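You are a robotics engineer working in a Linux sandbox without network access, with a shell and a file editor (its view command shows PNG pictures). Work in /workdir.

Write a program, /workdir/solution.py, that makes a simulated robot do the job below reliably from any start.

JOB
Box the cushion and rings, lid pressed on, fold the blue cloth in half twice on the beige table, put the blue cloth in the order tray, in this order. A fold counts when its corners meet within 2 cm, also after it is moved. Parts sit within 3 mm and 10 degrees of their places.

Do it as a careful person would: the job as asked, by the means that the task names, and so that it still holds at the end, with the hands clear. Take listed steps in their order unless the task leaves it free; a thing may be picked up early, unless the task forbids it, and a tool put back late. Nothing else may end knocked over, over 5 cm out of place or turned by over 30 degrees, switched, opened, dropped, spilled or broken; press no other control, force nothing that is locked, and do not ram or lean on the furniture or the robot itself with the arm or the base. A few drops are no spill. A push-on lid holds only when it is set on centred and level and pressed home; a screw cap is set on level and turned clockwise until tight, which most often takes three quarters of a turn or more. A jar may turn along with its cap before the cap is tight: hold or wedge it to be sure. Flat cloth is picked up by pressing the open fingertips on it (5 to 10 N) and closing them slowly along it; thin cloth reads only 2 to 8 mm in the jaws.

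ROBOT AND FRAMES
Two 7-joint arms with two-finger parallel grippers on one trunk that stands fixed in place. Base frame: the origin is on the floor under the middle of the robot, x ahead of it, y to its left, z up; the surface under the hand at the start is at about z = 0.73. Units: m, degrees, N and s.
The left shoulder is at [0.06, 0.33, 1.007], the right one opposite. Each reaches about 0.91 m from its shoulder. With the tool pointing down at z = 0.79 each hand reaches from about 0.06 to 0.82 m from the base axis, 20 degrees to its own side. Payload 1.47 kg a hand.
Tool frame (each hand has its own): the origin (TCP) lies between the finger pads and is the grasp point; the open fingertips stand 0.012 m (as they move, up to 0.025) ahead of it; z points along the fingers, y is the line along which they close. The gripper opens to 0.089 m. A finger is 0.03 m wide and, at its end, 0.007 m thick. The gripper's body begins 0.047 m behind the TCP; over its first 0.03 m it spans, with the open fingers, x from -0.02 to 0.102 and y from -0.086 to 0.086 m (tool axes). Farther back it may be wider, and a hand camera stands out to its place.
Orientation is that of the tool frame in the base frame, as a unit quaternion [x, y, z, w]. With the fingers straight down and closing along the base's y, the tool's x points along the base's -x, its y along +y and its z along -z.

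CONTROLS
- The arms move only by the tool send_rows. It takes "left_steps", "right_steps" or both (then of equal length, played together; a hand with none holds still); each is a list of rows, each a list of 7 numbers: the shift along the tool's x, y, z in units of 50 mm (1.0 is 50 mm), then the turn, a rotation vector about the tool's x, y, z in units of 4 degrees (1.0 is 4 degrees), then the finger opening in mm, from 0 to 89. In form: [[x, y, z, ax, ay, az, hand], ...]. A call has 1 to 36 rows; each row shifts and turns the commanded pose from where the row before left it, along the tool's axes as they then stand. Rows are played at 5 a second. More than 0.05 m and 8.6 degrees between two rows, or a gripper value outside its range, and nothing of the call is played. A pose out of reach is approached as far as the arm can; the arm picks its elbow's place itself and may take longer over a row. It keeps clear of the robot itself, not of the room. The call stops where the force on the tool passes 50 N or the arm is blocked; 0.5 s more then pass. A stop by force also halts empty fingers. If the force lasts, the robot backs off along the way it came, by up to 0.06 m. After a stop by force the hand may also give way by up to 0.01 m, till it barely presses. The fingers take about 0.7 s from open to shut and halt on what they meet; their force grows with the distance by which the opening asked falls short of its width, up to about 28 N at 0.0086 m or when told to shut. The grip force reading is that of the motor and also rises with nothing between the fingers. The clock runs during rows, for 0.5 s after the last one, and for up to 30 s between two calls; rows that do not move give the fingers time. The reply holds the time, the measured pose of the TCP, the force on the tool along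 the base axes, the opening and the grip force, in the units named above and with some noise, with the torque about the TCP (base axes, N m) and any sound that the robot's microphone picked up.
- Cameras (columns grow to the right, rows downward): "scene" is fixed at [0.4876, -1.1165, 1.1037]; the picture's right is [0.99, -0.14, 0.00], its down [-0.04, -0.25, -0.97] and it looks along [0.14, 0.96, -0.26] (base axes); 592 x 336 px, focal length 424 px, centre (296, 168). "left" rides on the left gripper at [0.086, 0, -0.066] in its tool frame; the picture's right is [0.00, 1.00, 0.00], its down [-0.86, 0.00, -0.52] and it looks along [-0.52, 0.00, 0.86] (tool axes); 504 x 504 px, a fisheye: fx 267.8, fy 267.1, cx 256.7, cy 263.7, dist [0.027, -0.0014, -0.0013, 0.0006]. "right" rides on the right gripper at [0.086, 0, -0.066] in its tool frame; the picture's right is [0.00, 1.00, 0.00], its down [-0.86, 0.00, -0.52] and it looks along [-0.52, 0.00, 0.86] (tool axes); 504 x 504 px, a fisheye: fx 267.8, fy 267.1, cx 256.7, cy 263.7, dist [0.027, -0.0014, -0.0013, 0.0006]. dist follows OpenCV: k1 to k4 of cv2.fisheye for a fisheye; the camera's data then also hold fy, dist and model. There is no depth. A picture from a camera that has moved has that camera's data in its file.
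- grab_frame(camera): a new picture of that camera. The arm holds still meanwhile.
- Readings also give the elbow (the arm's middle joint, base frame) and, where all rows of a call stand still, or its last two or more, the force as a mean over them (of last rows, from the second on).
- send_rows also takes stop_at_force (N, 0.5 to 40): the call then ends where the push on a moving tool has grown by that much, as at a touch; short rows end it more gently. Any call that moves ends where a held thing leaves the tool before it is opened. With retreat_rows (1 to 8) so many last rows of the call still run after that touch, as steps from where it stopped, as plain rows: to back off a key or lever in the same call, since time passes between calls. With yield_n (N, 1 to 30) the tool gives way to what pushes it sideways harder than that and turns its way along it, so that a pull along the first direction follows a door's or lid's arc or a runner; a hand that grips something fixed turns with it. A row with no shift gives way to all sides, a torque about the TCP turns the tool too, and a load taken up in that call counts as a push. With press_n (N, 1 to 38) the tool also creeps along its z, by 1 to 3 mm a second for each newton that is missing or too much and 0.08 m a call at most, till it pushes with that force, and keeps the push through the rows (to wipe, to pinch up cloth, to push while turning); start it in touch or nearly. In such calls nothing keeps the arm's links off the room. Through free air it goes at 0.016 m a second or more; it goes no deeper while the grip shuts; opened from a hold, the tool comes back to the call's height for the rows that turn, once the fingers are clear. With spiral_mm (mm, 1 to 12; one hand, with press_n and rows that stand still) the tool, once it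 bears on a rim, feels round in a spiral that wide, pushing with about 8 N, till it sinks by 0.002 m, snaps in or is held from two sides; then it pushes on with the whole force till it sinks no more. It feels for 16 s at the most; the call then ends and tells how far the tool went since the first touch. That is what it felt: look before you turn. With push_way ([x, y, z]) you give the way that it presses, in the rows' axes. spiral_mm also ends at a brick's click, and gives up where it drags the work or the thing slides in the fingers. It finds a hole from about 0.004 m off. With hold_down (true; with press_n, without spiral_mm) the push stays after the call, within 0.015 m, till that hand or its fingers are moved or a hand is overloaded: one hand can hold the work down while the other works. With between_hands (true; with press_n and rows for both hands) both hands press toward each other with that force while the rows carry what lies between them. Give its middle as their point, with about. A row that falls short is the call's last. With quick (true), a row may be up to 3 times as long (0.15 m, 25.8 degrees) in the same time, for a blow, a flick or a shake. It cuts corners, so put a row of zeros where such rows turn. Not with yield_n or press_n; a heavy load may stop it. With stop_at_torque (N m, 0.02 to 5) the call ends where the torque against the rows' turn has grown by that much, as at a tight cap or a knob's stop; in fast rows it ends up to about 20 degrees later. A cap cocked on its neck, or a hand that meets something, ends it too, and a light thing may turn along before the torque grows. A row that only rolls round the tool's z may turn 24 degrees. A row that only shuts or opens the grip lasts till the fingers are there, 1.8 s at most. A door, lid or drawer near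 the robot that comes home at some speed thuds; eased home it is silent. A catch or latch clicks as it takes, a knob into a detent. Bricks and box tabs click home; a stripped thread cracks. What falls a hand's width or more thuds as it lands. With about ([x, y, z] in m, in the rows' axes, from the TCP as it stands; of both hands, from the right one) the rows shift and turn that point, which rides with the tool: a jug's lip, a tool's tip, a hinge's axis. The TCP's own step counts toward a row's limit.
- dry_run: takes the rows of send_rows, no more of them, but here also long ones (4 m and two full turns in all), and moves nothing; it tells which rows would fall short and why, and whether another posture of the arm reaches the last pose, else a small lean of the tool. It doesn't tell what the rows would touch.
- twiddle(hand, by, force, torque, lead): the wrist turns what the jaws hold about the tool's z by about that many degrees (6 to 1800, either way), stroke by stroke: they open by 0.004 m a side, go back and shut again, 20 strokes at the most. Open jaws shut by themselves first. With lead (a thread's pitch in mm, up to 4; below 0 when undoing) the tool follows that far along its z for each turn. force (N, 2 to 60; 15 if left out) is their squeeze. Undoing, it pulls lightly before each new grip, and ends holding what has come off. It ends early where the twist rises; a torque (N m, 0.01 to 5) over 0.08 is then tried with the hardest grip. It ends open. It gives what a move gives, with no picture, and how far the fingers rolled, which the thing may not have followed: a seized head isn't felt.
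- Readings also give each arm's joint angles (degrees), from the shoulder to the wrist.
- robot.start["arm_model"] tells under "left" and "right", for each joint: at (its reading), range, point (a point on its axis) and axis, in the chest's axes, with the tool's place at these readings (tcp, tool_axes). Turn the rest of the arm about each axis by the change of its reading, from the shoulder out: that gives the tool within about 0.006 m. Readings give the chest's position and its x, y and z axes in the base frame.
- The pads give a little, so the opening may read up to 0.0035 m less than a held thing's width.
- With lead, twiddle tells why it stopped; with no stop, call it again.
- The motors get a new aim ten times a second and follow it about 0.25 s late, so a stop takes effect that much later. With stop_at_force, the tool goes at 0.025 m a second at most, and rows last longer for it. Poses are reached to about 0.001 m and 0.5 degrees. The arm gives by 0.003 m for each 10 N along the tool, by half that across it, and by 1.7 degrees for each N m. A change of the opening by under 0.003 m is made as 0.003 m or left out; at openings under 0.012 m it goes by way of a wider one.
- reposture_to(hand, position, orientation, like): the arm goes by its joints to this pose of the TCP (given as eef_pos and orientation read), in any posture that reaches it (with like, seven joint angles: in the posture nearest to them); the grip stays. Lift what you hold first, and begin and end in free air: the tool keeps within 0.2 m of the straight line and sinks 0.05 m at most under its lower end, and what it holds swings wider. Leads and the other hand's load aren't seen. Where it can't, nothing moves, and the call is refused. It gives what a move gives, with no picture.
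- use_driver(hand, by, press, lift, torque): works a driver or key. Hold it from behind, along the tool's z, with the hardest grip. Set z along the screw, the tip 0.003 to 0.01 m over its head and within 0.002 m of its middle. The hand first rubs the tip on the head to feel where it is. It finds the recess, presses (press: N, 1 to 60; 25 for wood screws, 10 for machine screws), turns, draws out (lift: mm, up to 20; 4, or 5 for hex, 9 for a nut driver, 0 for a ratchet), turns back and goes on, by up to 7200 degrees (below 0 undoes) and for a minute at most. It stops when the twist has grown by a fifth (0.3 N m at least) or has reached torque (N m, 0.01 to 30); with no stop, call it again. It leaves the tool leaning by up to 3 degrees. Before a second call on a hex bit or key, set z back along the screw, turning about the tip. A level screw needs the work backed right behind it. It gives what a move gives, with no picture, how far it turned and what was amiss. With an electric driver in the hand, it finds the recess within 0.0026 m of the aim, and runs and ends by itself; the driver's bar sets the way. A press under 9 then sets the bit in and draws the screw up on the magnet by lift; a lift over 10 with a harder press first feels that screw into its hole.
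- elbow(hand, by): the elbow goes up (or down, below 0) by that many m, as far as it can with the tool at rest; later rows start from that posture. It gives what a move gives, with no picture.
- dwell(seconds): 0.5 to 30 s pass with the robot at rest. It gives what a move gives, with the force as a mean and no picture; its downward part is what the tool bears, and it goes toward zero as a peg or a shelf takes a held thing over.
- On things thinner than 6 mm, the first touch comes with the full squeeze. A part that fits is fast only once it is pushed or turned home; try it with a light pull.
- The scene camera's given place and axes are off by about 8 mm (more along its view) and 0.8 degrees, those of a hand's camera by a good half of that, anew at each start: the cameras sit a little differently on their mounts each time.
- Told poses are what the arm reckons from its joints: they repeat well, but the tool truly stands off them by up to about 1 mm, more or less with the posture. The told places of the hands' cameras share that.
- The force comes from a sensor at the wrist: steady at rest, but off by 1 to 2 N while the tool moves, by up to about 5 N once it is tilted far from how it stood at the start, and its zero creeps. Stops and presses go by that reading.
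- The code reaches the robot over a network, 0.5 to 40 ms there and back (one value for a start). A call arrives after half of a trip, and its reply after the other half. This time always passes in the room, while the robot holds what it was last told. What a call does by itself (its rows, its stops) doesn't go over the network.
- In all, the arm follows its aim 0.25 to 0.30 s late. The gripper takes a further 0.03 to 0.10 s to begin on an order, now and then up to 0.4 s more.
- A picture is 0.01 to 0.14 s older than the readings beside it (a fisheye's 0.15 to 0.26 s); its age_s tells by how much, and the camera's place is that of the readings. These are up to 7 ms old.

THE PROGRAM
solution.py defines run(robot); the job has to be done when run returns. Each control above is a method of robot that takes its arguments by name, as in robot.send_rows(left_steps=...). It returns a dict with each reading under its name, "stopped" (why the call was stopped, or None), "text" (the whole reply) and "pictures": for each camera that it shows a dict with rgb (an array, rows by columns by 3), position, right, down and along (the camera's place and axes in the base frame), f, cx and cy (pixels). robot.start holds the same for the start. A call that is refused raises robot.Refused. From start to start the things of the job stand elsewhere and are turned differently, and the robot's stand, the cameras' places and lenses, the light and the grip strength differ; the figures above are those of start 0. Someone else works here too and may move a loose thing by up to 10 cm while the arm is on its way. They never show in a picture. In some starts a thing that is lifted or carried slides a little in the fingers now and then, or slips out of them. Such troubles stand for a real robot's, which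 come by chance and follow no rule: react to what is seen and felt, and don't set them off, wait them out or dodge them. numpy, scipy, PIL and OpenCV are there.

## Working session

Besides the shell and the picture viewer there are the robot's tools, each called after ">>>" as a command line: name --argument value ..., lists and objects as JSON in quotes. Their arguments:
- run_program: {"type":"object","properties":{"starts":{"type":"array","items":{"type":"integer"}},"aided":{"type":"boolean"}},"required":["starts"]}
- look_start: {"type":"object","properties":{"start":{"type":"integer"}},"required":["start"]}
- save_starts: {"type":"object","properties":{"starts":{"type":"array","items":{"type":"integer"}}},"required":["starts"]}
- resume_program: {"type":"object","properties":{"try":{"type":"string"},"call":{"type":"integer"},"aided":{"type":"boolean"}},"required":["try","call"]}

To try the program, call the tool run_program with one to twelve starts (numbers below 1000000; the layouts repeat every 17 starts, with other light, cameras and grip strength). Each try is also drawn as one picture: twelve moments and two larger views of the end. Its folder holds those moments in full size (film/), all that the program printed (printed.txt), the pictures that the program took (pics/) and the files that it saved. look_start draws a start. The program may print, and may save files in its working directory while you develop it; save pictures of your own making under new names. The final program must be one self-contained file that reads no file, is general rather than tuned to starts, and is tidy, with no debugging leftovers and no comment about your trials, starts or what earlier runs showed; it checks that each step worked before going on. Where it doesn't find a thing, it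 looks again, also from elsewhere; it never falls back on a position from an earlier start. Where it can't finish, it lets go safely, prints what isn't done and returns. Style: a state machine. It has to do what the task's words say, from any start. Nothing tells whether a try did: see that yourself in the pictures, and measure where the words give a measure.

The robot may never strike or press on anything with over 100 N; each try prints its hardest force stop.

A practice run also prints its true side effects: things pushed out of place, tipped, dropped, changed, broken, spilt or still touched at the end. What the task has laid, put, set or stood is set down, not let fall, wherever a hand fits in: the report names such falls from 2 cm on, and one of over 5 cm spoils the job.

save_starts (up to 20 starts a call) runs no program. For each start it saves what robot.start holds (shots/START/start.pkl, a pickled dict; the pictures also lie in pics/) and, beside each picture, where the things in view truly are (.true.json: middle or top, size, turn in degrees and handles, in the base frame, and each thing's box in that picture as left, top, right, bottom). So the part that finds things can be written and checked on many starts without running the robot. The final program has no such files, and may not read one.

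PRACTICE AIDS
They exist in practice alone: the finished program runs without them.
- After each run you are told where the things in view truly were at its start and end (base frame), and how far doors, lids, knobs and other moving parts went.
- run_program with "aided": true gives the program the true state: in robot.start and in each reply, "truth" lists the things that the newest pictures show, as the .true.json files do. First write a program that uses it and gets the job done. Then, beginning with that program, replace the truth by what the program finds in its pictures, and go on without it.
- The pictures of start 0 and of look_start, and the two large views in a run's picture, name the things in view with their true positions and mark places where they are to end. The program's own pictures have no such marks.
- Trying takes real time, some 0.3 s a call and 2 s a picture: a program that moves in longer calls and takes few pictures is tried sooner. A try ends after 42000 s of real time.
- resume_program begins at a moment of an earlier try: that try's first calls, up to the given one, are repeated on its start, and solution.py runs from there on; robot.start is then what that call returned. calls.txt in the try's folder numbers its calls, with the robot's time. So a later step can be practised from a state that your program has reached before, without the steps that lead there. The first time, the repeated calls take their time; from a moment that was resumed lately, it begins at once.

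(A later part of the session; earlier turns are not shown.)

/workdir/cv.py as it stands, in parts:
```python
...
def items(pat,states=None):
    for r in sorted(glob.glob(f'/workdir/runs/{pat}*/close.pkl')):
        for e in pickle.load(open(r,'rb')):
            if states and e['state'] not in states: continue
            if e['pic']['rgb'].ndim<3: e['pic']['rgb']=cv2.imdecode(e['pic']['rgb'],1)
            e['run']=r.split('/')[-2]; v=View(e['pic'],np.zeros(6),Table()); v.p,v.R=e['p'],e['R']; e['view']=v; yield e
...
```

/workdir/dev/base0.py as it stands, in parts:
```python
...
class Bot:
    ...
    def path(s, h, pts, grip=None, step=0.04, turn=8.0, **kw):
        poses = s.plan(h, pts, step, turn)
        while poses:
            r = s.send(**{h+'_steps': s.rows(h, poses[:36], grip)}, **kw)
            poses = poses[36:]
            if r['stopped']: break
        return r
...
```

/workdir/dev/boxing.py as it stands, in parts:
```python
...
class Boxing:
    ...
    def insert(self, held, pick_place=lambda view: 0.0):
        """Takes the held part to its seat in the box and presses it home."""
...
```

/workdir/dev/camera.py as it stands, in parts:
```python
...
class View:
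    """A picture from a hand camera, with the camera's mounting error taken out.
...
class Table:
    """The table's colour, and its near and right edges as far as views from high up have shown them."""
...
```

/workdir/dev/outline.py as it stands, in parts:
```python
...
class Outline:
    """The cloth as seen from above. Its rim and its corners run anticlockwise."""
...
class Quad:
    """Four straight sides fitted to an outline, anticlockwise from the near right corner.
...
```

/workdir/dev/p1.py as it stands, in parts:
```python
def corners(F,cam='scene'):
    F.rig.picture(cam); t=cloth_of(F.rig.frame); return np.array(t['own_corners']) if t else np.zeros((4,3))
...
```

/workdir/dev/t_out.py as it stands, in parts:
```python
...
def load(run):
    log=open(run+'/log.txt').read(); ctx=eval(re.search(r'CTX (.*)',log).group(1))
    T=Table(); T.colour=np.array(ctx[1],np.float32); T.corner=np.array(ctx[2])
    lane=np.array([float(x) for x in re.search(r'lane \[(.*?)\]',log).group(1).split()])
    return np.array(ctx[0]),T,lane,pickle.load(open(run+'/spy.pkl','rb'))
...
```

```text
truly, at the start (base frame, m): ring box middle [0.346, -0.172, 0.746], turned 132.0 degrees; ring cushion middle [0.556, -0.238, 0.742], turned -166.0 degrees; copper ring middle [0.394, -0.297, 0.75], turned -97.0 degrees; copper ring middle [0.593, -0.387, 0.741], turned 5.0 degrees; copper ring middle [0.251, -0.288, 0.741], turned -143.0 degrees; ring box lid middle [0.422, -0.386, 0.754], turned 14.0 degrees; blue cloth middle [0.414, 0.066, 0.751], its own corners [[0.482, 0.007, 0.731], [0.414, 0.086, 0.731], [0.319, 0.152, 0.731], [0.475, 0.034, 0.736]], 18% lying open; beige table top [0.596, 0.052, 0.73], turned 90.0 degrees; order tray top [0.431, 0.35, 0.734], turned -103.0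 degrees; grey work board middle [0.366, -0.298, 0.737], turned -90.0 degrees; order tray middle [0.431, 0.35, 0.744], turned -103.0 degrees
truly, at the end (base frame, m): ring box middle [0.654, -0.281, 0.738], turned -177.0 degrees; ring box lid middle [0.654, -0.281, 0.762], turned 3.0 degrees; blue cloth middle [0.429, 0.354, 0.74], its own corners [[0.461, 0.263, 0.752], [0.467, 0.265, 0.74], [0.467, 0.254, 0.747], [0.457, 0.255, 0.742]], 25% lying open; beige table top [0.596, 0.052, 0.73], turned 90.0 degrees; order tray top [0.431, 0.35, 0.734], turned -103.0 degrees; order tray middle [0.431, 0.35, 0.744], turned -103.0 degrees; grey work board middle [0.361, -0.311, 0.737], turned -89.0 degrees
   0 s: survey
   9 s: set box
  trouble: stopped in row 6 (right hand): the held thing left the tool; the commanded pose is now the measured one
  25 s: set box
  50 s: calibrate
  63 s: cushion
 126 s: ring
 152 s: ring
 186 s: ring
 216 s: ring
 218 s: lid
 250 s: press
 250 s: lane
 257 s: size up
 261 s: draw out
  trouble: the cloth is not between the fingers
 299 s: size up
 304 s: draw out
 334 s: open
 376 s: open
 420 s: open
 466 s: size up
 475 s: draw out
 516 s: open
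 557 s: open
 600 s: size up
 609 s: turn out
  trouble: stopped in row 4 (left hand): the held thing left the tool; the commanded pose is now the measured one
 674 s: size up
 688 s: draw out
 688 s: fetch
 721 s: size up
 725 s: draw out
 759 s: open
 801 s: size up
 808 s: draw out
 840 s: open
 853 s: draw out
 884 s: open
 895 s: draw out
 926 s: open
 938 s: draw out
 970 s: open
1015 s: open
1056 s: size up
1065 s: smooth
1148 s: size up
1157 s: turn over
1204 s: size up
1213 s: smooth
1293 s: size up
1301 s: turn over
1348 s: size up
1357 s: smooth
1416 s: size up
1426 s: draw out
1457 s: open
1497 s: open
1540 s: open
1579 s: open
1592 s: draw out
1625 s: open
1636 s: draw out
1669 s: open
1682 s: draw out
1716 s: open
1757 s: open
1798 s: size up
1806 s: draw out
1832 s: open
1871 s: open
1904 s: open
1941 s: size up
1950 s: smooth
2014 s: size up
2022 s: first fold
2101 s: size up
2109 s: turn strip
2128 s: size up
2134 s: second fold
2216 s: size up
2225 s: check fold
  thickness: 3.9 mm at the corner, 4.6 mm farther in
2253 s: deliver
2299 s: inspect
  thickness: 4.2 mm at the corner, 4.7 mm farther in
done

start 171: the program ran to its end; ended at 2747 s after 1476 calls; force stops 0; side effects: none; picture: runs/149_start171/film.png
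truly, at the start (base frame, m): ring box middle [0.389, -0.129, 0.746], turned -106.0 degrees; ring cushion middle [0.358, -0.028, 0.742], turned -17.0 degrees; copper ring middle [0.392, -0.259, 0.75], turned -29.0 degrees; copper ring middle [0.292, -0.219, 0.75], turned -93.0 degrees; copper ring middle [0.496, -0.243, 0.741], turned 1.0 degrees; ring box lid middle [0.288, -0.15, 0.754], turned -17.0 degrees; blue cloth middle [0.454, 0.051, 0.746], its own corners [[0.51, -0.028, 0.731], [0.457, 0.06, 0.731], [0.365, 0.16, 0.731], [0.518, 0.037, 0.731]], 28% lying open; beige table top [0.596, 0.102, 0.73], turned 90.0 degrees; order tray top [0.419, 0.434, 0.734], turned -73.0 degrees; grey work board middle [0.36, -0.256, 0.737], turned -87.0 degrees; order tray middle [0.419, 0.434, 0.744], turned -73.0 degrees
truly, at the end (base frame, m): ring box middle [0.596, -0.321, 0.738], turned 177.0 degrees; ring box lid middle [0.596, -0.321, 0.762], turned -3.0 degrees; blue cloth middle [0.41, 0.44, 0.746], its own corners [[0.499, 0.376, 0.736], [0.487, 0.385, 0.744], [0.491, 0.378, 0.741], [0.489, 0.377, 0.737]], 20% lying open; beige table top [0.596, 0.102, 0.73], turned 90.0 degrees; order tray top [0.419, 0.434, 0.734], turned -73.0 degrees; order tray middle [0.419, 0.434, 0.744], turned -73.0 degrees; grey work board middle [0.36, -0.258, 0.737], turned -87.0 degrees
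   0 s: survey
   9 s: set box
  34 s: calibrate
  47 s: cushion
  85 s: ring
 108 s: ring
 135 s: ring
 159 s: ring
 160 s: lid
 194 s: press
 194 s: lane
 200 s: size up
 204 s: draw out
 233 s: open
 270 s: open
 313 s: size up
 321 s: smooth
 361 s: size up
 367 s: turn over
 411 s: size up
 419 s: smooth
 464 s: size up
 470 s: turn over
 516 s: size up
 525 s: first fold
 603 s: size up
 612 s: turn strip
 627 s: size up
 634 s: second fold
 715 s: size up
 724 s: check fold
  thickness: 3.2 mm at the corner, 3.4 mm farther in
  trouble: the cloth's corners do not meet
 744 s: size up
 749 s: draw out
 792 s: open
 805 s: draw out
 835 s: open
 847 s: draw out
 873 s: open
 913 s: open
 956 s: size up
 965 s: turn out
1008 s: size up
1014 s: smooth
1054 s: size up
1060 s: first fold
1127 s: size up
1135 s: turn strip
1153 s: size up
1160 s: second fold
1248 s: size up
1256 s: check fold
  thickness: 2.9 mm at the corner, 4.1 mm farther in
  trouble: the cloth's corners do not meet
1279 s: size up
1286 s: draw out
  trouble: stopped in row 11 (left hand): the held thing left the tool; the commanded pose is now the measured one
1328 s: size up
1337 s: draw out
1364 s: open
1377 s: draw out
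1406 s: open
1445 s: open
1487 s: size up
1496 s: smooth
1537 s: size up
1544 s: turn over
1588 s: size up
1596 s: smooth
1639 s: size up
1646 s: turn over
1691 s: size up
1700 s: smooth
1762 s: size up
1768 s: first fold
1835 s: size up
1843 s: draw out
1885 s: open
1899 s: draw out
1929 s: open
1940 s: draw out
1973 s: open
1985 s: draw out
2016 s: open
2055 s: size up
2063 s: draw out
2094 s: open
2132 s: open
2168 s: open
2231 s: size up
2237 s: smooth
2332 s: size up
2339 s: turn over
2384 s: size up
2392 s: smooth
2454 s: size up
2460 s: first fold
2527 s: size up
2535 s: turn strip
2555 s: size up
2562 s: second fold
2645 s: size up
2654 s: check fold
  thickness: 4.6 mm at the corner, 4.9 mm farther in
2677 s: deliver
2728 s: inspect
  thickness: 3.9 mm at the corner, 4.6 mm farther in
done

start 172: the program ran to its end; ended at 4254 s after 2210 calls; force stops 0; side effects: none; picture: runs/149_start172/film.png
truly, at the start (base frame, m): ring box middle [0.422, -0.081, 0.747], turned 107.0 degrees; ring cushion middle [0.402, -0.2, 0.751], turned -42.0 degrees; copper ring middle [0.492, -0.165, 0.75], turned -36.0 degrees; copper ring middle [0.514, -0.086, 0.75], turned -63.0 degrees; copper ring middle [0.607, 0.03, 0.741], turned 71.0 degrees; ring box lid middle [0.624, -0.123, 0.751], turned 79.0 degrees; blue cloth middle [0.522, 0.2, 0.747], its own corners [[0.576, 0.117, 0.733], [0.513, 0.197, 0.731], [0.444, 0.309, 0.731], [0.566, 0.224, 0.731]], 24% lying open; beige table top [0.696, 0.202, 0.73], turned 90.0 degrees; order tray top [0.48, 0.528, 0.734], turned -116.0 degrees; grey work board middle [0.498, -0.155, 0.737], turned -86.0 degrees; order tray middle [0.48, 0.528, 0.744], turned -116.0 degrees
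truly, at the end (base frame, m): ring box middle [0.704, -0.21, 0.738], turned 3.0 degrees; ring box lid middle [0.704, -0.21, 0.762], turned 3.0 degrees; blue cloth middle [0.476, 0.546, 0.748], its own corners [[0.494, 0.435, 0.741], [0.49, 0.444, 0.738], [0.487, 0.446, 0.743], [0.498, 0.472, 0.749]], 20% lying open; beige table top [0.696, 0.202, 0.73], turned 90.0 degrees; order tray top [0.48, 0.528, 0.734], turned -116.0 degrees; grey work board middle [0.498, -0.158, 0.737], turned -85.0 degrees; order tray middle [0.48, 0.528, 0.744], turned -116.0 degrees
70 s: size up
1277 s: draw out
1309 s: open
1324 s: draw out
1358 s: open
1407 s: open
1451 s: size up
1459 s: turn out
1510 s: size up
1516 s: smooth
1559 s: size up
1565 s: turn over
  trouble: a hand cannot reach its place
1594 s: size up
1603 s: smooth
1644 s: size up
1650 s: first fold
1716 s: size up
1724 s: turn strip
1740 s: size up
1748 s: second fold
1834 s: size up
1842 s: check fold
  thickness: 2.6 mm at the corner, 4.1 mm farther in
  trouble: the cloth's corners do not meet
1865 s: size up
1871 s: draw out
  trouble: stopped in row 3 (left hand): the held thing left the tool; the commanded pose is now the measured one
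1896 s: size up
1903 s: draw out
1945 s: open
1957 s: draw out
1990 s: open
2032 s: size up
2038 s: draw out
2065 s: open
2100 s: open
2138 s: size up
2148 s: turn out
2201 s: size up
2207 s: first fold
2275 s: size up
2284 s: turn strip
2301 s: size up
2309 s: second fold
  trouble: a hand cannot reach its place
2351 s: size up
2361 s: second fold
  trouble: a hand cannot reach its place
2406 s: size up
2416 s: second fold
  trouble: a hand cannot reach its place
2463 s: size up
2472 s: draw out
2513 s: open
2525 s: draw out
2553 s: open
2565 s: draw out
2593 s: open
2633 s: open
2677 s: size up
2685 s: smooth
  trouble: a hand cannot reach its place
2714 s: size up
2726 s: turn over
2772 s: size up
2780 s: first fold
2845 s: size up
2853 s: turn strip
2873 s: size up
2881 s: second fold
2962 s: size up
2970 s: draw out
2995 s: open
3034 s: open
3077 s: size up
3085 s: smooth
3130 s: size up
3137 s: first fold
3201 s: size up
3209 s: turn strip
3228 s: size up
3235 s: second fold
3316 s: size up
3324 s: check fold
  thickness: 3.9 mm at the corner, 5.3 mm farther in
  trouble: the cloth's corners do not meet
3347 s: size up
3353 s: draw out
3384 s: open
3418 s: open
3461 s: size up
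3471 s: draw out
3500 s: open
3561 s: size up
3570 s: draw out
3600 s: open
3642 s: open
3682 s: open
3716 s: open
3729 s: draw out
3764 s: open
3802 s: open
3845 s: size up
3854 s: smooth
  trouble: a hand cannot reach its place
3860 s: size up
3868 s: turn over
3913 s: size up
3924 s: smooth
3966 s: size up
3973 s: first fold
4039 s: size up
4047 s: turn strip
4067 s: size up
4074 s: second fold
4155 s: size up
4163 s: check fold
  thickness: 4.1 mm at the corner, 4.6 mm farther in
4186 s: deliver
4234 s: inspect
  thickness: 2.8 mm at the corner, 4.6 mm farther in
not done: the cloth lies folded in the tray, but its corners were not felt to meet

start 173: the program ran to its end; ended at 4610 s after 2406 calls; force stops 0; side effects: none; picture: runs/149_start173/film.png
truly, at the start (base frame, m): ring box middle [0.292, -0.216, 0.747], turned 126.0 degrees; ring cushion middle [0.439, -0.122, 0.751], turned -162.0 degrees; copper ring middle [0.392, -0.191, 0.75], turned 118.0 degrees; copper ring middle [0.266, -0.353, 0.741], turned -18.0 degrees; copper ring middle [0.324, -0.357, 0.741], turned 132.0 degrees; ring box lid middle [0.292, -0.05, 0.754], turned -125.0 degrees; blue cloth middle [0.431, 0.129, 0.746], its own corners [[0.494, 0.043, 0.731], [0.43, 0.132, 0.731], [0.338, 0.237, 0.731], [0.498, 0.132, 0.731]], 28% lying open; beige table top [0.596, 0.152, 0.73], turned 90.0 degrees; order tray top [0.382, 0.446, 0.734], turned -100.0 degrees; grey work board middle [0.377, -0.156, 0.737], turned -75.0 degrees; order tray middle [0.382, 0.446, 0.744], turned -100.0 degrees
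truly, at the end (base frame, m): ring box middle [0.608, -0.192, 0.738], turned -177.0 degrees; ring box lid middle [0.608, -0.192, 0.762], turned -177.0 degrees; blue cloth middle [0.376, 0.124, 0.735], its own corners [[0.293, 0.07, 0.746], [0.343, 0.044, 0.731], [0.336, 0.029, 0.744], [0.297, 0.068, 0.743]], 29% lying open; beige table top [0.596, 0.152, 0.73], turned 90.0 degrees; order tray top [0.382, 0.446, 0.734], turned -100.0 degrees; order tray middle [0.382, 0.446, 0.744], turned -100.0 degrees; grey work board middle [0.373, -0.177, 0.737], turned -75.0 degrees
mooth
1290 s: size up
1296 s: turn over
1342 s: size up
1352 s: first fold
1416 s: size up
1425 s: turn strip
1440 s: size up
1448 s: second fold
1528 s: size up
1536 s: check fold
  thickness: 3.5 mm at the corner, 5.0 mm farther in
  trouble: the cloth's corners do not meet
1564 s: size up
1568 s: draw out
1598 s: open
1637 s: open
1679 s: size up
1687 s: smooth
1730 s: size up
1737 s: turn over
1782 s: size up
1790 s: smooth
1852 s: size up
1858 s: first fold
1922 s: size up
1930 s: turn strip
1946 s: size up
1953 s: second fold
  trouble: the cloth is not between the fingers
2010 s: size up
2018 s: second fold
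2110 s: size up
2118 s: draw out
  trouble: stopped in row 3 (left hand): the held thing left the tool; the commanded pose is now the measured one
2147 s: size up
2154 s: draw out
2196 s: open
2214 s: draw out
2271 s: open
2284 s: draw out
2315 s: open
2358 s: open
2402 s: size up
2410 s: draw out
2443 s: open
2459 s: draw out
2512 s: open
2562 s: open
2599 s: size up
2605 s: draw out
2638 s: open
2676 s: open
2715 s: size up
2723 s: smooth
2784 s: size up
2791 s: turn over
2835 s: size up
2843 s: smooth
2906 s: size up
2913 s: first fold
2980 s: size up
2988 s: turn strip
3005 s: size up
3013 s: second fold
  trouble: stopped in row 3 (left hand): the held thing left the tool; the commanded pose is now the measured one
3070 s: size up
3079 s: second fold
3163 s: size up
3171 s: check fold
  thickness: 4.5 mm at the corner, 5.4 mm farther in
  trouble: the cloth's corners do not meet
3194 s: size up
3200 s: draw out
3242 s: open
3282 s: open
3294 s: draw out
  trouble: stopped in row 3 (left hand): the held thing left the tool; the commanded pose is now the measured one
3320 s: size up
3327 s: draw out
3372 s: open
3383 s: draw out
3410 s: open
3455 s: size up
3462 s: draw out
3492 s: open
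3533 s: open
3574 s: size up
3582 s: smooth
3645 s: size up
3651 s: turn over
3698 s: size up
3707 s: smooth
3770 s: size up
3777 s: turn over
3822 s: size up
3830 s: smooth
3891 s: size up
3897 s: turn over
3941 s: size up
3949 s: smooth
4010 s: size up
4017 s: turn over
4062 s: size up
4070 s: first fold
4140 s: size up
4148 s: turn strip
4167 s: size up
4175 s: second fold
  trouble: a hand cannot reach its place
4227 s: size up
4239 s: draw out
4271 s: open
4310 s: open
4364 s: size up
4373 s: smooth
4415 s: size up
4421 s: first fold
4486 s: size up
4494 s: turn strip
4513 s: size up
4520 s: second fold
not done: the step 'size up' and all that follows it

start 174: the program ran to its end; ended at 1581 s after 886 calls; force stops 0; side effects: none; picture: runs/149_start174/film.png
truly, at the start (base frame, m): ring box middle [0.303, -0.178, 0.744], turned -107.0 degrees; ring cushion middle [0.372, -0.375, 0.742], turned -14.0 degrees; copper ring middle [0.448, -0.226, 0.75], turned 115.0 degrees; copper ring middle [0.416, -0.264, 0.75], turned -111.0 degrees; copper ring middle [0.483, -0.142, 0.75], turned 137.0 degrees; ring box lid middle [0.623, -0.088, 0.745], turned -115.0 degrees; blue cloth middle [0.454, 0.107, 0.745], its own corners [[0.505, 0.022, 0.731], [0.441, 0.1, 0.731], [0.36, 0.228, 0.731], [0.521, 0.087, 0.731]], 26% lying open; beige table top [0.646, 0.152, 0.73], turned 90.0 degrees; order tray top [0.432, 0.491, 0.734], turned -107.0 degrees; order tray middle [0.432, 0.491, 0.744], turned -107.0 degrees; grey work board middle [0.416, -0.198, 0.737], turned -90.0 degrees
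truly, at the end (base frame, m): ring box middle [0.632, -0.248, 0.738], turned -178.0 degrees; ring box lid middle [0.632, -0.248, 0.762], turned -178.0 degrees; blue cloth middle [0.423, 0.505, 0.744], its own corners [[0.461, 0.401, 0.738], [0.453, 0.411, 0.74], [0.459, 0.406, 0.735], [0.464, 0.41, 0.749]], 24% lying open; beige table top [0.646, 0.152, 0.73], turned 90.0 degrees; order tray top [0.432, 0.491, 0.734], turned -107.0 degrees; grey work board middle [0.416, -0.2, 0.737], turned -90.0 degrees; order tray middle [0.432, 0.491, 0.744], turned -107.0 degrees
   0 s: survey
   9 s: set box
  34 s: calibrate
  47 s: cushion
  81 s: ring
  trouble: stopped in row 13 (right hand): the held thing left the tool; the commanded pose is now the measured one
  97 s: ring
 130 s: ring
 162 s: ring
  trouble: the flat ring is not between the fingers
 186 s: ring
  trouble: the flat ring is not between the fingers
 211 s: ring
 249 s: ring
 281 s: ring
 283 s: lid
 317 s: press
 317 s: lane
 322 s: size up
 326 s: draw out
 357 s: open
 399 s: open
 441 s: size up
 450 s: turn out
  trouble: stopped in row 3 (left hand): the held thing left the tool; the commanded pose is now the measured one
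 477 s: size up
 486 s: smooth
 529 s: size up
 536 s: turn over
 579 s: size up
 588 s: smooth
 648 s: size up
 655 s: turn over
 704 s: size up
 712 s: smooth
 772 s: size up
 778 s: first fold
 859 s: size up
 868 s: turn strip
 888 s: size up
 895 s: second fold
 978 s: size up
 986 s: check fold
  thickness: 3.3 mm at the corner, 4.4 mm farther in
  trouble: the cloth's corners do not meet
1010 s: size up
1016 s: draw out
1045 s: open
1086 s: open
1126 s: size up
1136 s: turn out
1197 s: size up
1203 s: turn out
1245 s: size up
1250 s: smooth
1292 s: size up
1298 s: first fold
1362 s: size up
1371 s: turn strip
1388 s: size up
1395 s: second fold
1481 s: size up
1490 s: check fold
  thickness: 3.9 mm at the corner, 4.5 mm farther in
1513 s: deliver
1561 s: inspect
  thickness: 4.1 mm at the corner, 4.9 mm farther in
done

start 175: the program ran to its end; ended at 4177 s after 2243 calls; force stops 0; side effects: none; picture: runs/149_start175/film.png
truly, at the start (base frame, m): ring box middle [0.472, -0.085, 0.747], turned -116.0 degrees; ring cushion middle [0.619, -0.094, 0.749], turned -25.0 degrees; copper ring middle [0.498, -0.162, 0.75], turned 151.0 degrees; copper ring middle [0.407, -0.055, 0.75], turned 154.0 degrees; copper ring middle [0.343, -0.206, 0.741], turned -109.0 degrees; ring box lid middle [0.588, -0.328, 0.751], turned -54.0 degrees; blue cloth middle [0.486, 0.169, 0.746], its own corners [[0.537, 0.081, 0.731], [0.478, 0.174, 0.731], [0.423, 0.294, 0.731], [0.552, 0.193, 0.731]], 25% lying open; beige table top [0.696, 0.152, 0.73], turned 90.0 degrees; order tray top [0.535, 0.469, 0.734], turned -86.0 degrees; grey work board middle [0.492, -0.183, 0.737], turned -97.0 degrees; order tray middle [0.535, 0.469, 0.744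], turned -86.0 degrees
truly, at the end (base frame, m): ring box middle [0.697, -0.237, 0.738], turned 178.0 degrees; ring box lid middle [0.697, -0.237, 0.762], turned -2.0 degrees; blue cloth middle [0.528, 0.476, 0.746], its own corners [[0.605, 0.4, 0.735], [0.598, 0.403, 0.748], [0.601, 0.397, 0.738], [0.585, 0.413, 0.736]], 22% lying open; beige table top [0.696, 0.152, 0.73], turned 90.0 degrees; order tray top [0.536, 0.47, 0.734], turned -86.0 degrees; grey work board middle [0.498, -0.188, 0.737], turned -98.0 degrees; order tray middle [0.536, 0.47, 0.744], turned -86.0 degrees

1268 s: size up
1276 s: second fold
1362 s: size up
1370 s: check fold
  thickness: 3.9 mm at the corner, 4.7 mm farther in
1393 s: deliver
1437 s: inspect
  thickness: 3.3 mm at the corner, 4.7 mm farther in
  trouble: the cloth's corners no longer meet
1452 s: size up
1461 s: draw out
1496 s: open
1538 s: open
1584 s: size up
1590 s: turn out
1633 s: size up
1639 s: smooth
1676 s: size up
1682 s: first fold
1746 s: size up
1754 s: turn strip
1771 s: size up
1779 s: second fold
1868 s: size up
1876 s: check fold
  thickness: 2.6 mm at the corner, 4.4 mm farther in
  trouble: the cloth's corners do not meet
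1899 s: size up
1906 s: draw out
1931 s: open
1973 s: open
  trouble: stopped in row 18 (right hand): the held thing left the tool; the commanded pose is now the measured one
2038 s: open
2038 s: size up
2046 s: draw out
2076 s: open
2087 s: draw out
2129 s: open
2177 s: size up
2185 s: draw out
2216 s: open
2257 s: open
2301 s: size up
2310 s: turn out
2352 s: size up
2361 s: smooth
2403 s: size up
2410 s: turn out
2455 s: size up
2463 s: smooth
2523 s: size up
2529 s: turn over
2573 s: size up
2582 s: smooth
2625 s: size up
2631 s: first fold
2696 s: size up
2704 s: turn strip
2722 s: size up
2729 s: second fold
2812 s: size up
2820 s: check fold
  thickness: 3.9 mm at the corner, 4.6 mm farther in
2843 s: deliver
2887 s: inspect
  thickness: 2.0 mm at the corner, 4.6 mm farther in
  trouble: the cloth's corners no longer meet
2902 s: size up
2911 s: draw out
2953 s: open
2966 s: draw out
2991 s: open
3002 s: draw out
3034 s: open
3074 s: open
3117 s: size up
3125 s: smooth
3166 s: size up
3172 s: turn over
3214 s: size up
3223 s: smooth
3268 s: size up
3275 s: turn over
  trouble: a hand cannot reach its place
3303 s: size up
3314 s: first fold
3380 s: size up
3388 s: turn strip
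3406 s: size up
3413 s: second fold
  trouble: a hand cannot reach its place
3456 s: size up
3466 s: second fold
3552 s: size up
3560 s: check fold
  thickness: 2.4 mm at the corner, 4.1 mm farther in
  trouble: the cloth's corners do not meet
3583 s: size up
3589 s: draw out
3619 s: open
3658 s: open
3700 s: size up
3710 s: smooth
3770 s: size up
3777 s: turn over
3822 s: size up
3830 s: smooth
3894 s: size up
3900 s: first fold
3966 s: size up
3974 s: turn strip
3993 s: size up
4002 s: second fold
4083 s: size up
4092 s: check fold
  thickness: 4.6 mm at the corner, 4.7 mm farther in
4115 s: deliver
4158 s: inspect
  thickness: 4.3 mm at the corner, 5.0 mm farther in
done

start 176: the program ran to its end; ended at 1734 s after 954 calls; force stops 0; side effects: none; picture: runs/149_start176/film.png
truly, at the start (base frame, m): ring box middle [0.279, -0.35, 0.746], turned -136.0 degrees; ring cushion middle [0.51, -0.154, 0.747], turned 5.0 degrees; copper ring middle [0.422, -0.285, 0.75], turned 96.0 degrees; copper ring middle [0.625, -0.269, 0.741], turned 15.0 degrees; copper ring middle [0.642, -0.191, 0.741], turned 126.0 degrees; ring box lid middle [0.486, -0.357, 0.752], turned 169.0 degrees; blue cloth middle [0.421, 0.054, 0.745], its own corners [[0.494, -0.011, 0.731], [0.436, 0.084, 0.731], [0.286, 0.116, 0.739], [0.498, 0.039, 0.731]], 27% lying open; beige table top [0.646, 0.102, 0.73], turned 90.0 degrees; order tray top [0.442, 0.418, 0.734], turned -122.0 degrees; grey work board middle [0.379, -0.242, 0.737], turned -85.0 degrees; order tray middle [0.442, 0.418, 0.744], turned -122.0 degrees
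truly, at the end (base frame, m): ring box middle [0.647, -0.321, 0.738], turned 178.0 degrees; ring box lid middle [0.647, -0.321, 0.762], turned 178.0 degrees; blue cloth middle [0.458, 0.428, 0.741], its own corners [[0.485, 0.325, 0.742], [0.489, 0.326, 0.741], [0.49, 0.332, 0.748], [0.489, 0.324, 0.735]], 25% lying open; beige table top [0.646, 0.102, 0.73], turned 90.0 degrees; order tray top [0.442, 0.418, 0.734], turned -122.0 degrees; grey work board middle [0.376, -0.264, 0.737], turned -85.0 degrees; order tray middle [0.442, 0.418, 0.744], turned -122.0 degrees
   0 s: survey
   9 s: set box
  34 s: calibrate
  47 s: cushion
  80 s: ring
 113 s: ring
 136 s: ring
 161 s: ring
 163 s: lid
 211 s: press
 211 s: lane
 218 s: size up
 222 s: draw out
 251 s: open
 293 s: open
 342 s: size up
 350 s: smooth
 392 s: size up
 398 s: first fold
  trouble: a layer stayed behind
 451 s: size up
 460 s: first fold
 523 s: size up
 532 s: turn strip
 551 s: size up
 558 s: second fold
  trouble: stopped in row 6 (left hand): the held thing left the tool; the commanded pose is now the measured one
 617 s: size up
 628 s: draw out
 659 s: open
 698 s: open
 743 s: size up
 752 s: smooth
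 798 s: size up
 804 s: turn over
 848 s: size up
 859 s: first fold
 923 s: size up
 931 s: turn strip
 949 s: size up
 957 s: second fold
  trouble: stopped in row 4 (right hand): the held thing left the tool; the commanded pose is now the measured one
1010 s: size up
1018 s: draw out
1051 s: open
1063 s: draw out
1096 s: open
1106 s: draw out
1140 s: open
1180 s: open
1218 s: size up
1226 s: turn out
1272 s: size up
1280 s: smooth
1339 s: size up
1346 s: turn over
1389 s: size up
1397 s: smooth
1439 s: size up
1446 s: first fold
1511 s: size up
1519 s: turn strip
1538 s: size up
1544 s: second fold
1626 s: size up
1634 s: check fold
  thickness: 4.0 mm at the corner, 4.6 mm farther in
1658 s: deliver
1714 s: inspect
  thickness: 4.5 mm at the corner, 4.7 mm farther in
done

start 177: the program ran to its end; ended at 1922 s after 1052 calls; force stops 0; side effects: none; picture: runs/149_start177/film.png
truly, at the start (base frame, m): ring box middle [0.479, -0.032, 0.738], turned 5.0 degrees; ring cushion middle [0.529, -0.285, 0.747], turned -161.0 degrees; copper ring middle [0.385, -0.2, 0.75], turned -110.0 degrees; copper ring middle [0.526, -0.119, 0.741], turned -130.0 degrees; copper ring middle [0.311, -0.215, 0.75], turned 80.0 degrees; ring box lid middle [0.51, -0.215, 0.751], turned 177.0 degrees; blue cloth middle [0.483, 0.214, 0.746], its own corners [[0.531, 0.117, 0.731], [0.491, 0.215, 0.731], [0.406, 0.354, 0.731], [0.553, 0.213, 0.731]], 26% lying open; beige table top [0.646, 0.152, 0.73], turned 90.0 degrees; order tray top [0.441, 0.492, 0.734], turned -105.0 degrees; grey work board middle [0.38, -0.213, 0.737], turned -84.0 degrees; order tray middle [0.441, 0.492, 0.744], turned -105.0 degrees
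truly, at the end (base frame, m): ring box middle [0.702, -0.245, 0.738], turned -1.0 degrees; ring box lid middle [0.702, -0.245, 0.762], turned 179.0 degrees; blue cloth middle [0.445, 0.508, 0.742], its own corners [[0.498, 0.416, 0.742], [0.486, 0.415, 0.743], [0.494, 0.419, 0.746], [0.501, 0.412, 0.735]], 24% lying open; beige table top [0.646, 0.152, 0.73], turned 90.0 degrees; order tray top [0.441, 0.492, 0.734], turned -105.0 degrees; grey work board middle [0.38, -0.213, 0.737], turned -84.0 degrees; order tray middle [0.441, 0.492, 0.744], turned -105.0 degrees
   0 s: survey
   9 s: set box
  33 s: calibrate
  45 s: cushion
  77 s: ring
 102 s: ring
 136 s: ring
 161 s: ring
 162 s: lid
 211 s: press
 211 s: lane
 214 s: size up
 218 s: draw out
 245 s: open
 284 s: open
 336 s: size up
 344 s: turn out
  trouble: stopped in row 3 (right hand): the held thing left the tool; the commanded pose is now the measured one
 377 s: size up
 388 s: turn out
 453 s: size up
 458 s: smooth
 500 s: size up
 506 s: first fold
 586 s: size up
 596 s: turn strip
 613 s: size up
 621 s: second fold
 707 s: size up
 715 s: check fold
  thickness: 3.8 mm at the corner, 4.6 mm farther in
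 738 s: deliver
 787 s: inspect
  thickness: 3.0 mm at the corner, 4.6 mm farther in
  trouble: the cloth's corners no longer meet
 803 s: size up
 811 s: draw out
 851 s: open
 890 s: size up
 899 s: smooth
 942 s: size up
 948 s: first fold
1011 s: size up
1019 s: turn strip
1038 s: size up
1045 s: second fold
1127 s: size up
1135 s: check fold
  thickness: 4.0 mm at the corner, 4.5 mm farther in
1158 s: deliver
1206 s: inspect
  thickness: 3.5 mm at the corner, 4.3 mm farther in
  trouble: the cloth's corners no longer meet
1222 s: size up
1230 s: draw out
1270 s: open
1282 s: draw out
1311 s: open
1327 s: draw out
1357 s: open
1400 s: open
1444 s: size up
1450 s: smooth
1531 s: size up
1538 s: turn over
1582 s: size up
1590 s: first fold
  trouble: a layer stayed behind
1630 s: size up
1638 s: first fold
1701 s: size up
1709 s: turn strip
1728 s: size up
1736 s: second fold
1823 s: size up
1831 s: check fold
  thickness: 4.8 mm at the corner, 5.1 mm farther in
1853 s: deliver
1903 s: inspect
  thickness: 4.3 mm at the corner, 4.9 mm farther in
done
```

```bash
cd /workdir; cp solution.py dev/solution_run149.py; python3 - <<'E'
import numpy as np, itertools
D={167:[[0.471, 0.366, 0.74], [0.474, 0.373, 0.744], [0.476, 0.377, 0.748], [0.48, 0.368, 0.738]],
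168:[[0.503, 0.44, 0.747], [0.494, 0.429, 0.746], [0.506, 0.428, 0.74], [0.51, 0.428, 0.738]],
169:[[0.499, 0.416, 0.737], [0.501, 0.435, 0.749], [0.498, 0.419, 0.74], [0.49, 0.416, 0.736]],
170:[[0.461, 0.263, 0.752], [0.467, 0.265, 0.74], [0.467, 0.254, 0.747], [0.457, 0.255, 0.742]],
171:[[0.499, 0.376, 0.736], [0.487, 0.385, 0.744], [0.491, 0.378, 0.741], [0.489, 0.377, 0.737]],
172:[[0.494, 0.435, 0.741], [0.49, 0.444, 0.738], [0.487, 0.446, 0.743], [0.498, 0.472, 0.749]],
174:[[0.461, 0.401, 0.738], [0.453, 0.411, 0.74], [0.459, 0.406, 0.735], [0.464, 0.41, 0.749]],
175:[[0.605, 0.4, 0.735], [0.598, 0.403, 0.748], [0.601, 0.397, 0.738], [0.585, 0.413, 0.736]],
176:[[0.485, 0.325, 0.742], [0.489, 0.326, 0.741], [0.49, 0.332, 0.748], [0.489, 0.324, 0.735]],
177:[[0.498, 0.416, 0.742], [0.486, 0.415, 0.743], [0.494, 0.419, 0.746], [0.501, 0.412, 0.735]]}
for k,C in D.items():
    C=np.array(C)
    print(k,*[round(1000*max(np.linalg.norm((a-b)[:n]) for a,b in itertools.combinations(C,2)),1) for n in (2,3)], 'neighbours', [round(1000*np.linalg.norm((C[i]-C[(i+1)%4])[:2])) for i in range(4)])
E
ls runs/149_start169 runs/149_start169/film | head -40; cat runs/149_start1*/printed.txt | grep trouble | sed 's/in row [0-9]* //' | cut -c1-90 | sort | uniq -c | sort -rn
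```

```text
167 12.1 14.5 neighbours [8, 4, 10, 9]
168 16.0 17.9 neighbours [14, 12, 4, 14]
169 22.0 25.5 neighbours [19, 16, 9, 9]
170 14.1 14.3 neighbours [6, 11, 10, 9]
171 15.0 17.0 neighbours [15, 8, 2, 10]
172 37.2 38.1 neighbours [10, 4, 28, 37]
174 12.8 15.4 neighbours [13, 8, 6, 9]
175 23.9 23.9 neighbours [8, 7, 23, 24]
176 8.6 15.3 neighbours [4, 6, 8, 4]
177 15.3 17.3 neighbours [12, 9, 10, 5]
runs/149_start169:
calls.txt
film
film.png
pics
printed.txt
solution.py

runs/149_start169/film:
00_0s.png
01_24s.png
02_64s.png
03_89s.png
04_125s.png
05_160s.png
06_228s.png
07_283s.png
08_390s.png
09_483s.png
10_639s.png
11_689s.png
     16   trouble: a hand cannot reach its place
     14   trouble: the cloth's corners do not meet
     10   trouble: stopped (left hand): the held thing left the tool; the commanded pose is now th
      7   trouble: the cloth's corners no longer meet
      7   trouble: stopped (right hand): the held thing left the tool; the commanded pose is now t
      3   trouble: the cloth is not between the fingers
      3   trouble: a layer stayed behind
      2   trouble: the flat ring is not between the fingers
      1   trouble: the cushion is not square between the fingers
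```

View /workdir/runs/149_start170/film.png

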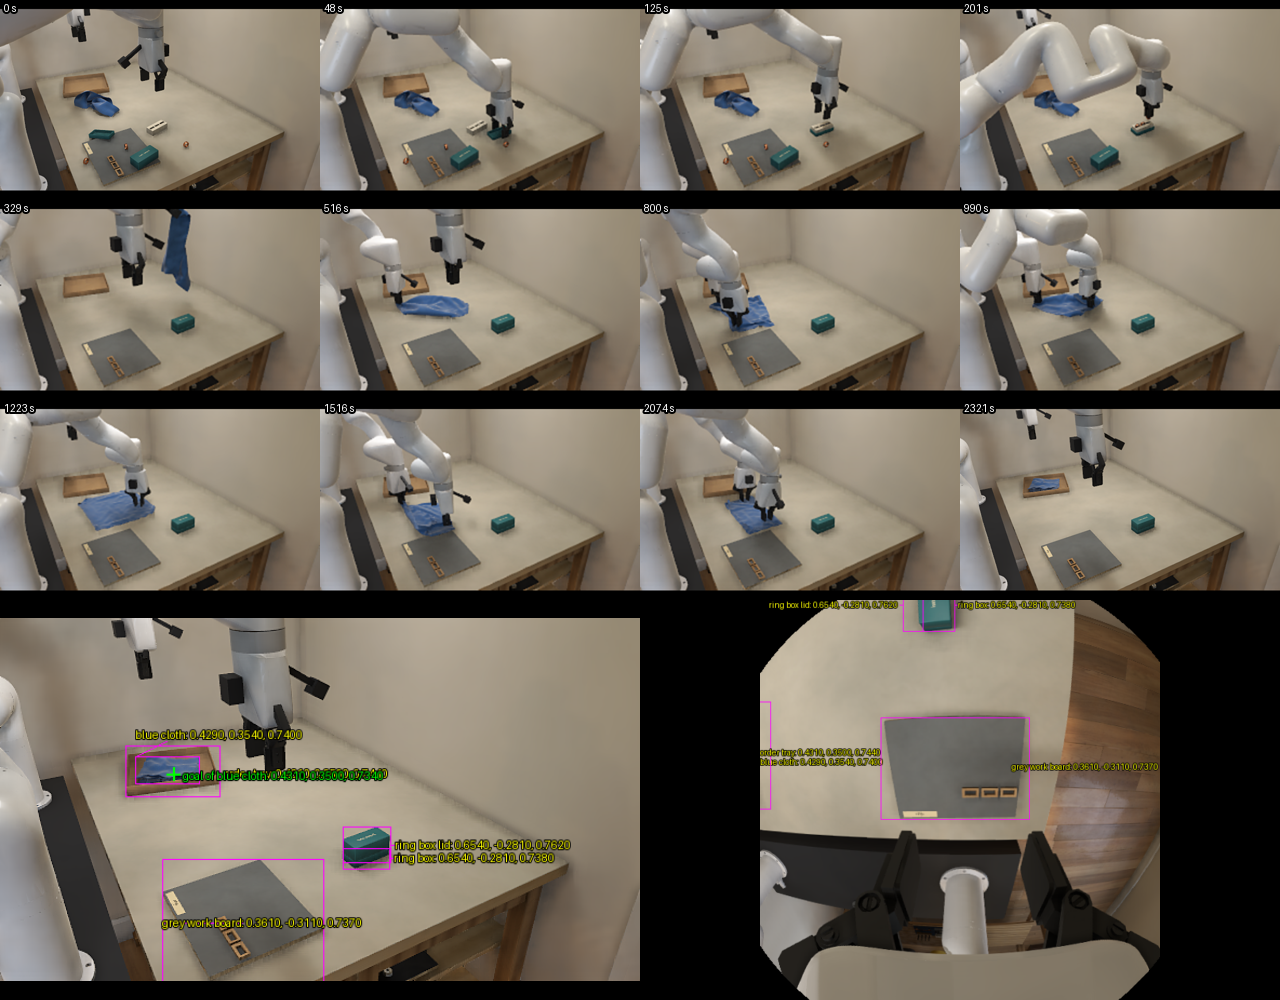

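```bash
cd /workdir; for s in $(seq 166 177); do grep -B1 -A1 "cannot reach" runs/149_start$s/printed.txt | grep -v "^--\|trouble" | paste - - | sed "s/^/$s /"; done; sed -n 1,3p runs/149_start172/calls.txt | cut -c1-400; grep -n -i "reach" runs/149_start172/calls.txt | head -5 | cut -c1-400
```

```text
172  337 s: smooth	 345 s: size up
172  477 s: turn over	 506 s: size up
172  944 s: smooth	 950 s: size up
172 1112 s: second fold	1150 s: size up
172 1160 s: second fold	1198 s: size up
172 1565 s: turn over	1594 s: size up
172 2309 s: second fold	2351 s: size up
172 2361 s: second fold	2406 s: size up
172 2416 s: second fold	2463 s: size up
172 2685 s: smooth	2714 s: size up
172 3854 s: smooth	3860 s: size up
173 4175 s: second fold	4227 s: size up
175  480 s: turn over	 507 s: size up
175  694 s: second fold	 744 s: size up
175 3275 s: turn over	3303 s: size up
175 3413 s: second fold	3456 s: size up
1 5.6 s send_rows
2 6.7 s send_rows
3 6.7 s grab_frame
```

```bash
cd /workdir; d=runs/149_start172; ls $d/pics | wc -l; ls $d/pics | head -4; python3 - <<'E'
import glob,json
for s,wins in ((172,((335,347),(475,507),(942,951),(1110,1151),(2307,2352))),(175,((478,508),(692,745)))):
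    L=[l.split() for l in open(f'/workdir/runs/149_start{s}/calls.txt')]
    for lo,hi in wins:
        n=0; out=[]
        for l in L:
            if l[3]=='grab_frame': n+=1
            if lo<=float(l[1])<=hi: out.append(f"{l[0]}:{l[1]}:{l[3][:4]}{n if l[3]=='grab_frame' else ''}"+(' '.join(l[4:])))
        print(s,' '.join(out)); print()
E
cat $(ls $d/pics/*.json | head -1) | cut -c1-600
```

```text
456
000_left.json
000_left.png
000_right.json
000_right.png
172 191:336.9:send 192:336.9:grab34 193:337.8:send 194:339.6:repo 195:343.5:send 196:345.0:send 197:345.9:send

172 264:476.8:send 265:476.8:grab37 266:480.4:send 267:482.2:send 268:484.1:send 269:485.7:send 270:486.9:send 271:490.2:send 272:491.8:send 273:495.4:send 274:496.8:send 275:502.3:send 276:503.2:send 277:505.5:send 278:506.7:send

172 518:943.7:send 519:943.7:grab66 520:947.9:send 521:950.2:send

172 615:1112.0:send 616:1112.0:grab77 617:1118.7:send 618:1118.7:grab78 619:1119.5:send 620:1127.2:send 621:1127.2:grab79 622:1128.0:send 623:1131.2:send 624:1133.2:send 625:1134.9:send 626:1136.8:send 627:1138.0:send 628:1139.1:send 629:1142.0:send 630:1143.2:send 631:1145.7:send 632:1145.7:grab80 633:1147.8:send 634:1148.8:send 635:1150.3:send

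172 1209:2309.3:send 1210:2309.3:grab130 1211:2316.0:send 1212:2316.0:grab131 1213:2316.9:send 1214:2318.8:send 1215:2320.0:repo 1216:2327.8:send 1217:2327.8:grab132 1218:2328.6:send 1219:2332.4:send 1220:2334.2:send 1221:2336.0:send 1222:2337.8:send 1223:2339.0:send 1224:2340.1:send 1225:2343.0:send 1226:2344.2:send 1227:2346.7:send 1228:2346.7:grab133 1229:2348.7:send 1230:2349.6:send 1231:2351.2:send

175 273:478.0:send 274:480.1:send 275:480.1:grab40 276:483.7:send 277:485.6:send 278:487.4:send 279:488.6:send 280:490.2:send 281:492.9:send 282:494.1:send 283:497.6:send 284:499.0:send 285:504.5:send 286:505.4:send 287:507.4:send

175 400:694.0:send 401:694.0:grab56 402:700.7:send 403:700.7:grab57 404:701.5:send 405:702.6:send 406:704.1:repo 407:711.9:send 408:711.9:grab58 409:712.7:send 410:714.4:repo 411:715.1:send 412:718.1:send 413:719.8:send 414:721.7:send 415:723.5:send 416:724.7:send 417:725.8:send 418:728.7:send 419:729.8:send 420:732.3:send 421:732.3:grab59 422:733.5:elbo 423:735.4:send 424:740.9:send 425:743.5:send 426:744.5:send

{"position": [0.3958, 0.3712, 1.0984], "right": [-0.0007, 1.0, 0.0004], "down": [0.8554, 0.0003, 0.518], "along": [0.518, 0.0007, -0.8554], "f": 267.8, "cx": 256.7, "cy": 263.7, "fy": 267.1, "dist": [0.027, -0.0014, -0.0013, 0.0006], "model": "fisheye", "age_s": 0.218}
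```

```bash
cd /workdir; cat > /tmp/q.py <<'E'
import sys,json,glob,numpy as np,cv2
sys.path.insert(0,'/workdir/dev')
import solution_run149 as S
ims=[]
for s,n,lane in ((172,34,(.385,.17)),(172,37,(.385,.17)),(172,66,(.385,.17)),(172,77,(.385,.17)),(172,130,(.385,.17)),(175,40,(.376,.149)),(175,56,(.376,.149))):
    f=glob.glob(f'/workdir/runs/149_start{s}/pics/{n:03d}_*.png')[0]
    p=json.load(open(f[:-3]+'json')); im=cv2.imread(f); p['rgb']=im[...,::-1].copy(); ims.append(cv2.resize(im,(330,330)))
    t=S.Table()
    try:
        o=S.Outline(S.View(p,np.zeros(6),t,None),np.array(lane)+(.16,0)); print(s,n,f[-9:],S.Quad(o).corners.round(3).tolist())
    except Exception as e: print(s,n,repr(e))
ims.append(ims[0]*0)
cv2.imwrite('/workdir/v/a.png',np.vstack([np.hstack(ims[:4]),np.hstack(ims[4:])]))
E
python3 /tmp/q.py
```

```text
172 34 AttributeError("'Outline' object has no attribute 'rim'")
172 37 AttributeError("'Outline' object has no attribute 'rim'")Traceback (most recent call last):
  File "/tmp/q.py", line 6, in <module>
    f=glob.glob(f'/workdir/runs/149_start{s}/pics/{n:03d}_*.png')[0]
      ~~~~~~~~~~~~~~~~~~~~~~~~~~~~~~~~~~~~~~~~~~~~~~~~~~~~~~~~~~~^^^
IndexError: list index out of range
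```

View /workdir/v/a.png

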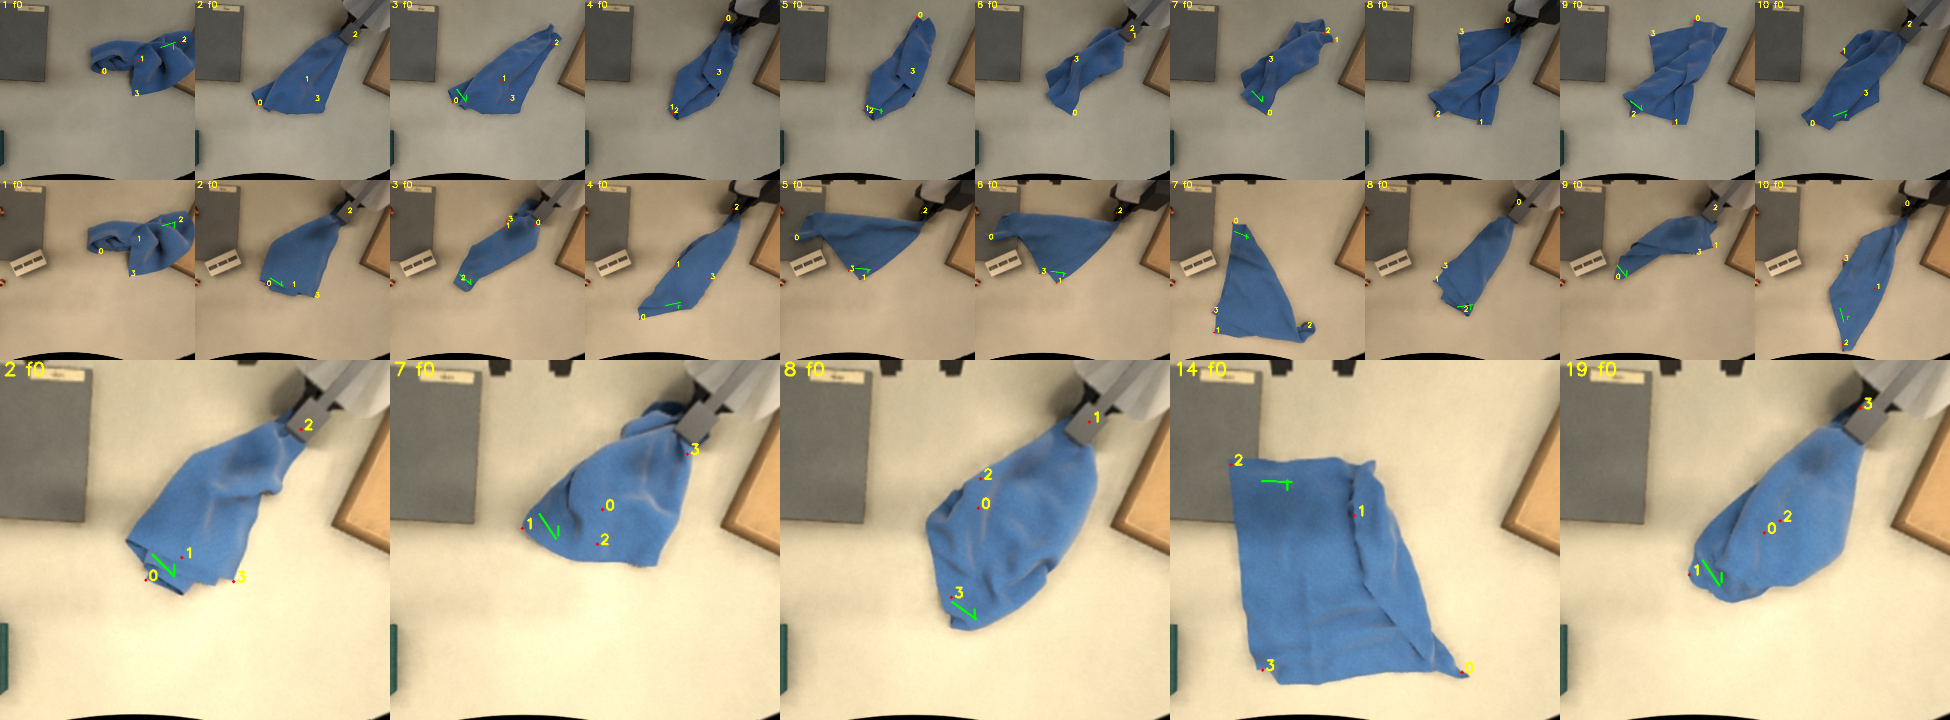

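```bash
cd /workdir; ls runs/149_start172/pics | sed -n 60,70p | tr '\n' ' '; sed -i 's/(172,34,/(172,192,/;s/(172,37,/(172,265,/;s/(172,66,/(172,519,/;s/(172,77,/(172,616,/;s/(172,130,/(172,1210,/;s/(175,40,/(175,275,/;s/(175,56,/(175,401,/' /tmp/q.py; python3 /tmp/q.py; for n in 632 1228; do cut -c1-200 runs/149_start172/pics/${n}_right.json; echo; done
```

```text
1047_right.png 1053_right.json 1053_right.png 1061_right.json 1061_right.png 1080_right.json 1080_right.png 1097_right.json 1097_right.png 1115_right.json 1115_right.png 

Traceback (most recent call last):
  File "/tmp/q.py", line 6, in <module>
    f=glob.glob(f'/workdir/runs/149_start{s}/pics/{n:03d}_*.png')[0]
      ~~~~~~~~~~~~~~~~~~~~~~~~~~~~~~~~~~~~~~~~~~~~~~~~~~~~~~~~~~~^^^
IndexError: list index out of range
cut: runs/149_start172/pics/632_right.json: No such file or directory
cut: runs/149_start172/pics/1228_right.json: No such file or directory
```

```bash
cd /workdir; cat > /tmp/q.py <<'E'
import sys,json,glob,os,numpy as np,cv2
sys.path.insert(0,'/workdir/dev')
import solution_run149 as S
def pic(s,n):
    F=sorted((f for f in glob.glob(f'/workdir/runs/149_start{s}/pics/*.png') if '/000_' not in f),key=lambda f:int(os.path.basename(f).split('_')[0]))
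    f=F[n-1]; p=json.load(open(f[:-3]+'json')); im=cv2.imread(f); p['rgb']=im[...,::-1].copy(); return f,p,im
for s,n,lane in ((172,34,(.385,.17)),(172,37,(.385,.17)),(172,66,(.385,.17)),(172,77,(.385,.17)),(172,130,(.385,.17)),(175,40,(.376,.149)),(175,56,(.376,.149))):
    f,p,im=pic(s,n)
    try:
        o=S.Outline(S.View(p,np.zeros(6),S.Table(),None),np.array(lane)+(.16,0)); print(s,n,f[-14:],S.Quad(o).corners.round(3).tolist())
    except Exception as e: print(s,n,repr(e))
for s,n in ((172,80),(172,133),(175,59)): f,p,im=pic(s,n); print(f,p['position'],p['along'])
E
python3 /tmp/q.py
```

```text
172 34 AttributeError("'Outline' object has no attribute 'rim'")
172 37 AttributeError("'Outline' object has no attribute 'rim'")
172 66 AttributeError("'Outline' object has no attribute 'rim'")
172 77 AttributeError("'Outline' object has no attribute 'rim'")
172 130 AttributeError("'Outline' object has no attribute 'rim'")
175 40 AttributeError("'Outline' object has no attribute 'rim'")
175 56 AttributeError("'Outline' object has no attribute 'rim'")
/workdir/runs/149_start172/pics/690_right.png [0.5743, -0.0164, 0.9106] [0.0592, 0.5169, -0.854]
/workdir/runs/149_start172/pics/1300_right.png [0.5734, -0.018, 0.91] [0.0663, 0.5167, -0.8536]
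/workdir/runs/149_start175/pics/471_right.png [0.5667, -0.0391, 0.9104] [0.0799, 0.5162, -0.8527]
```

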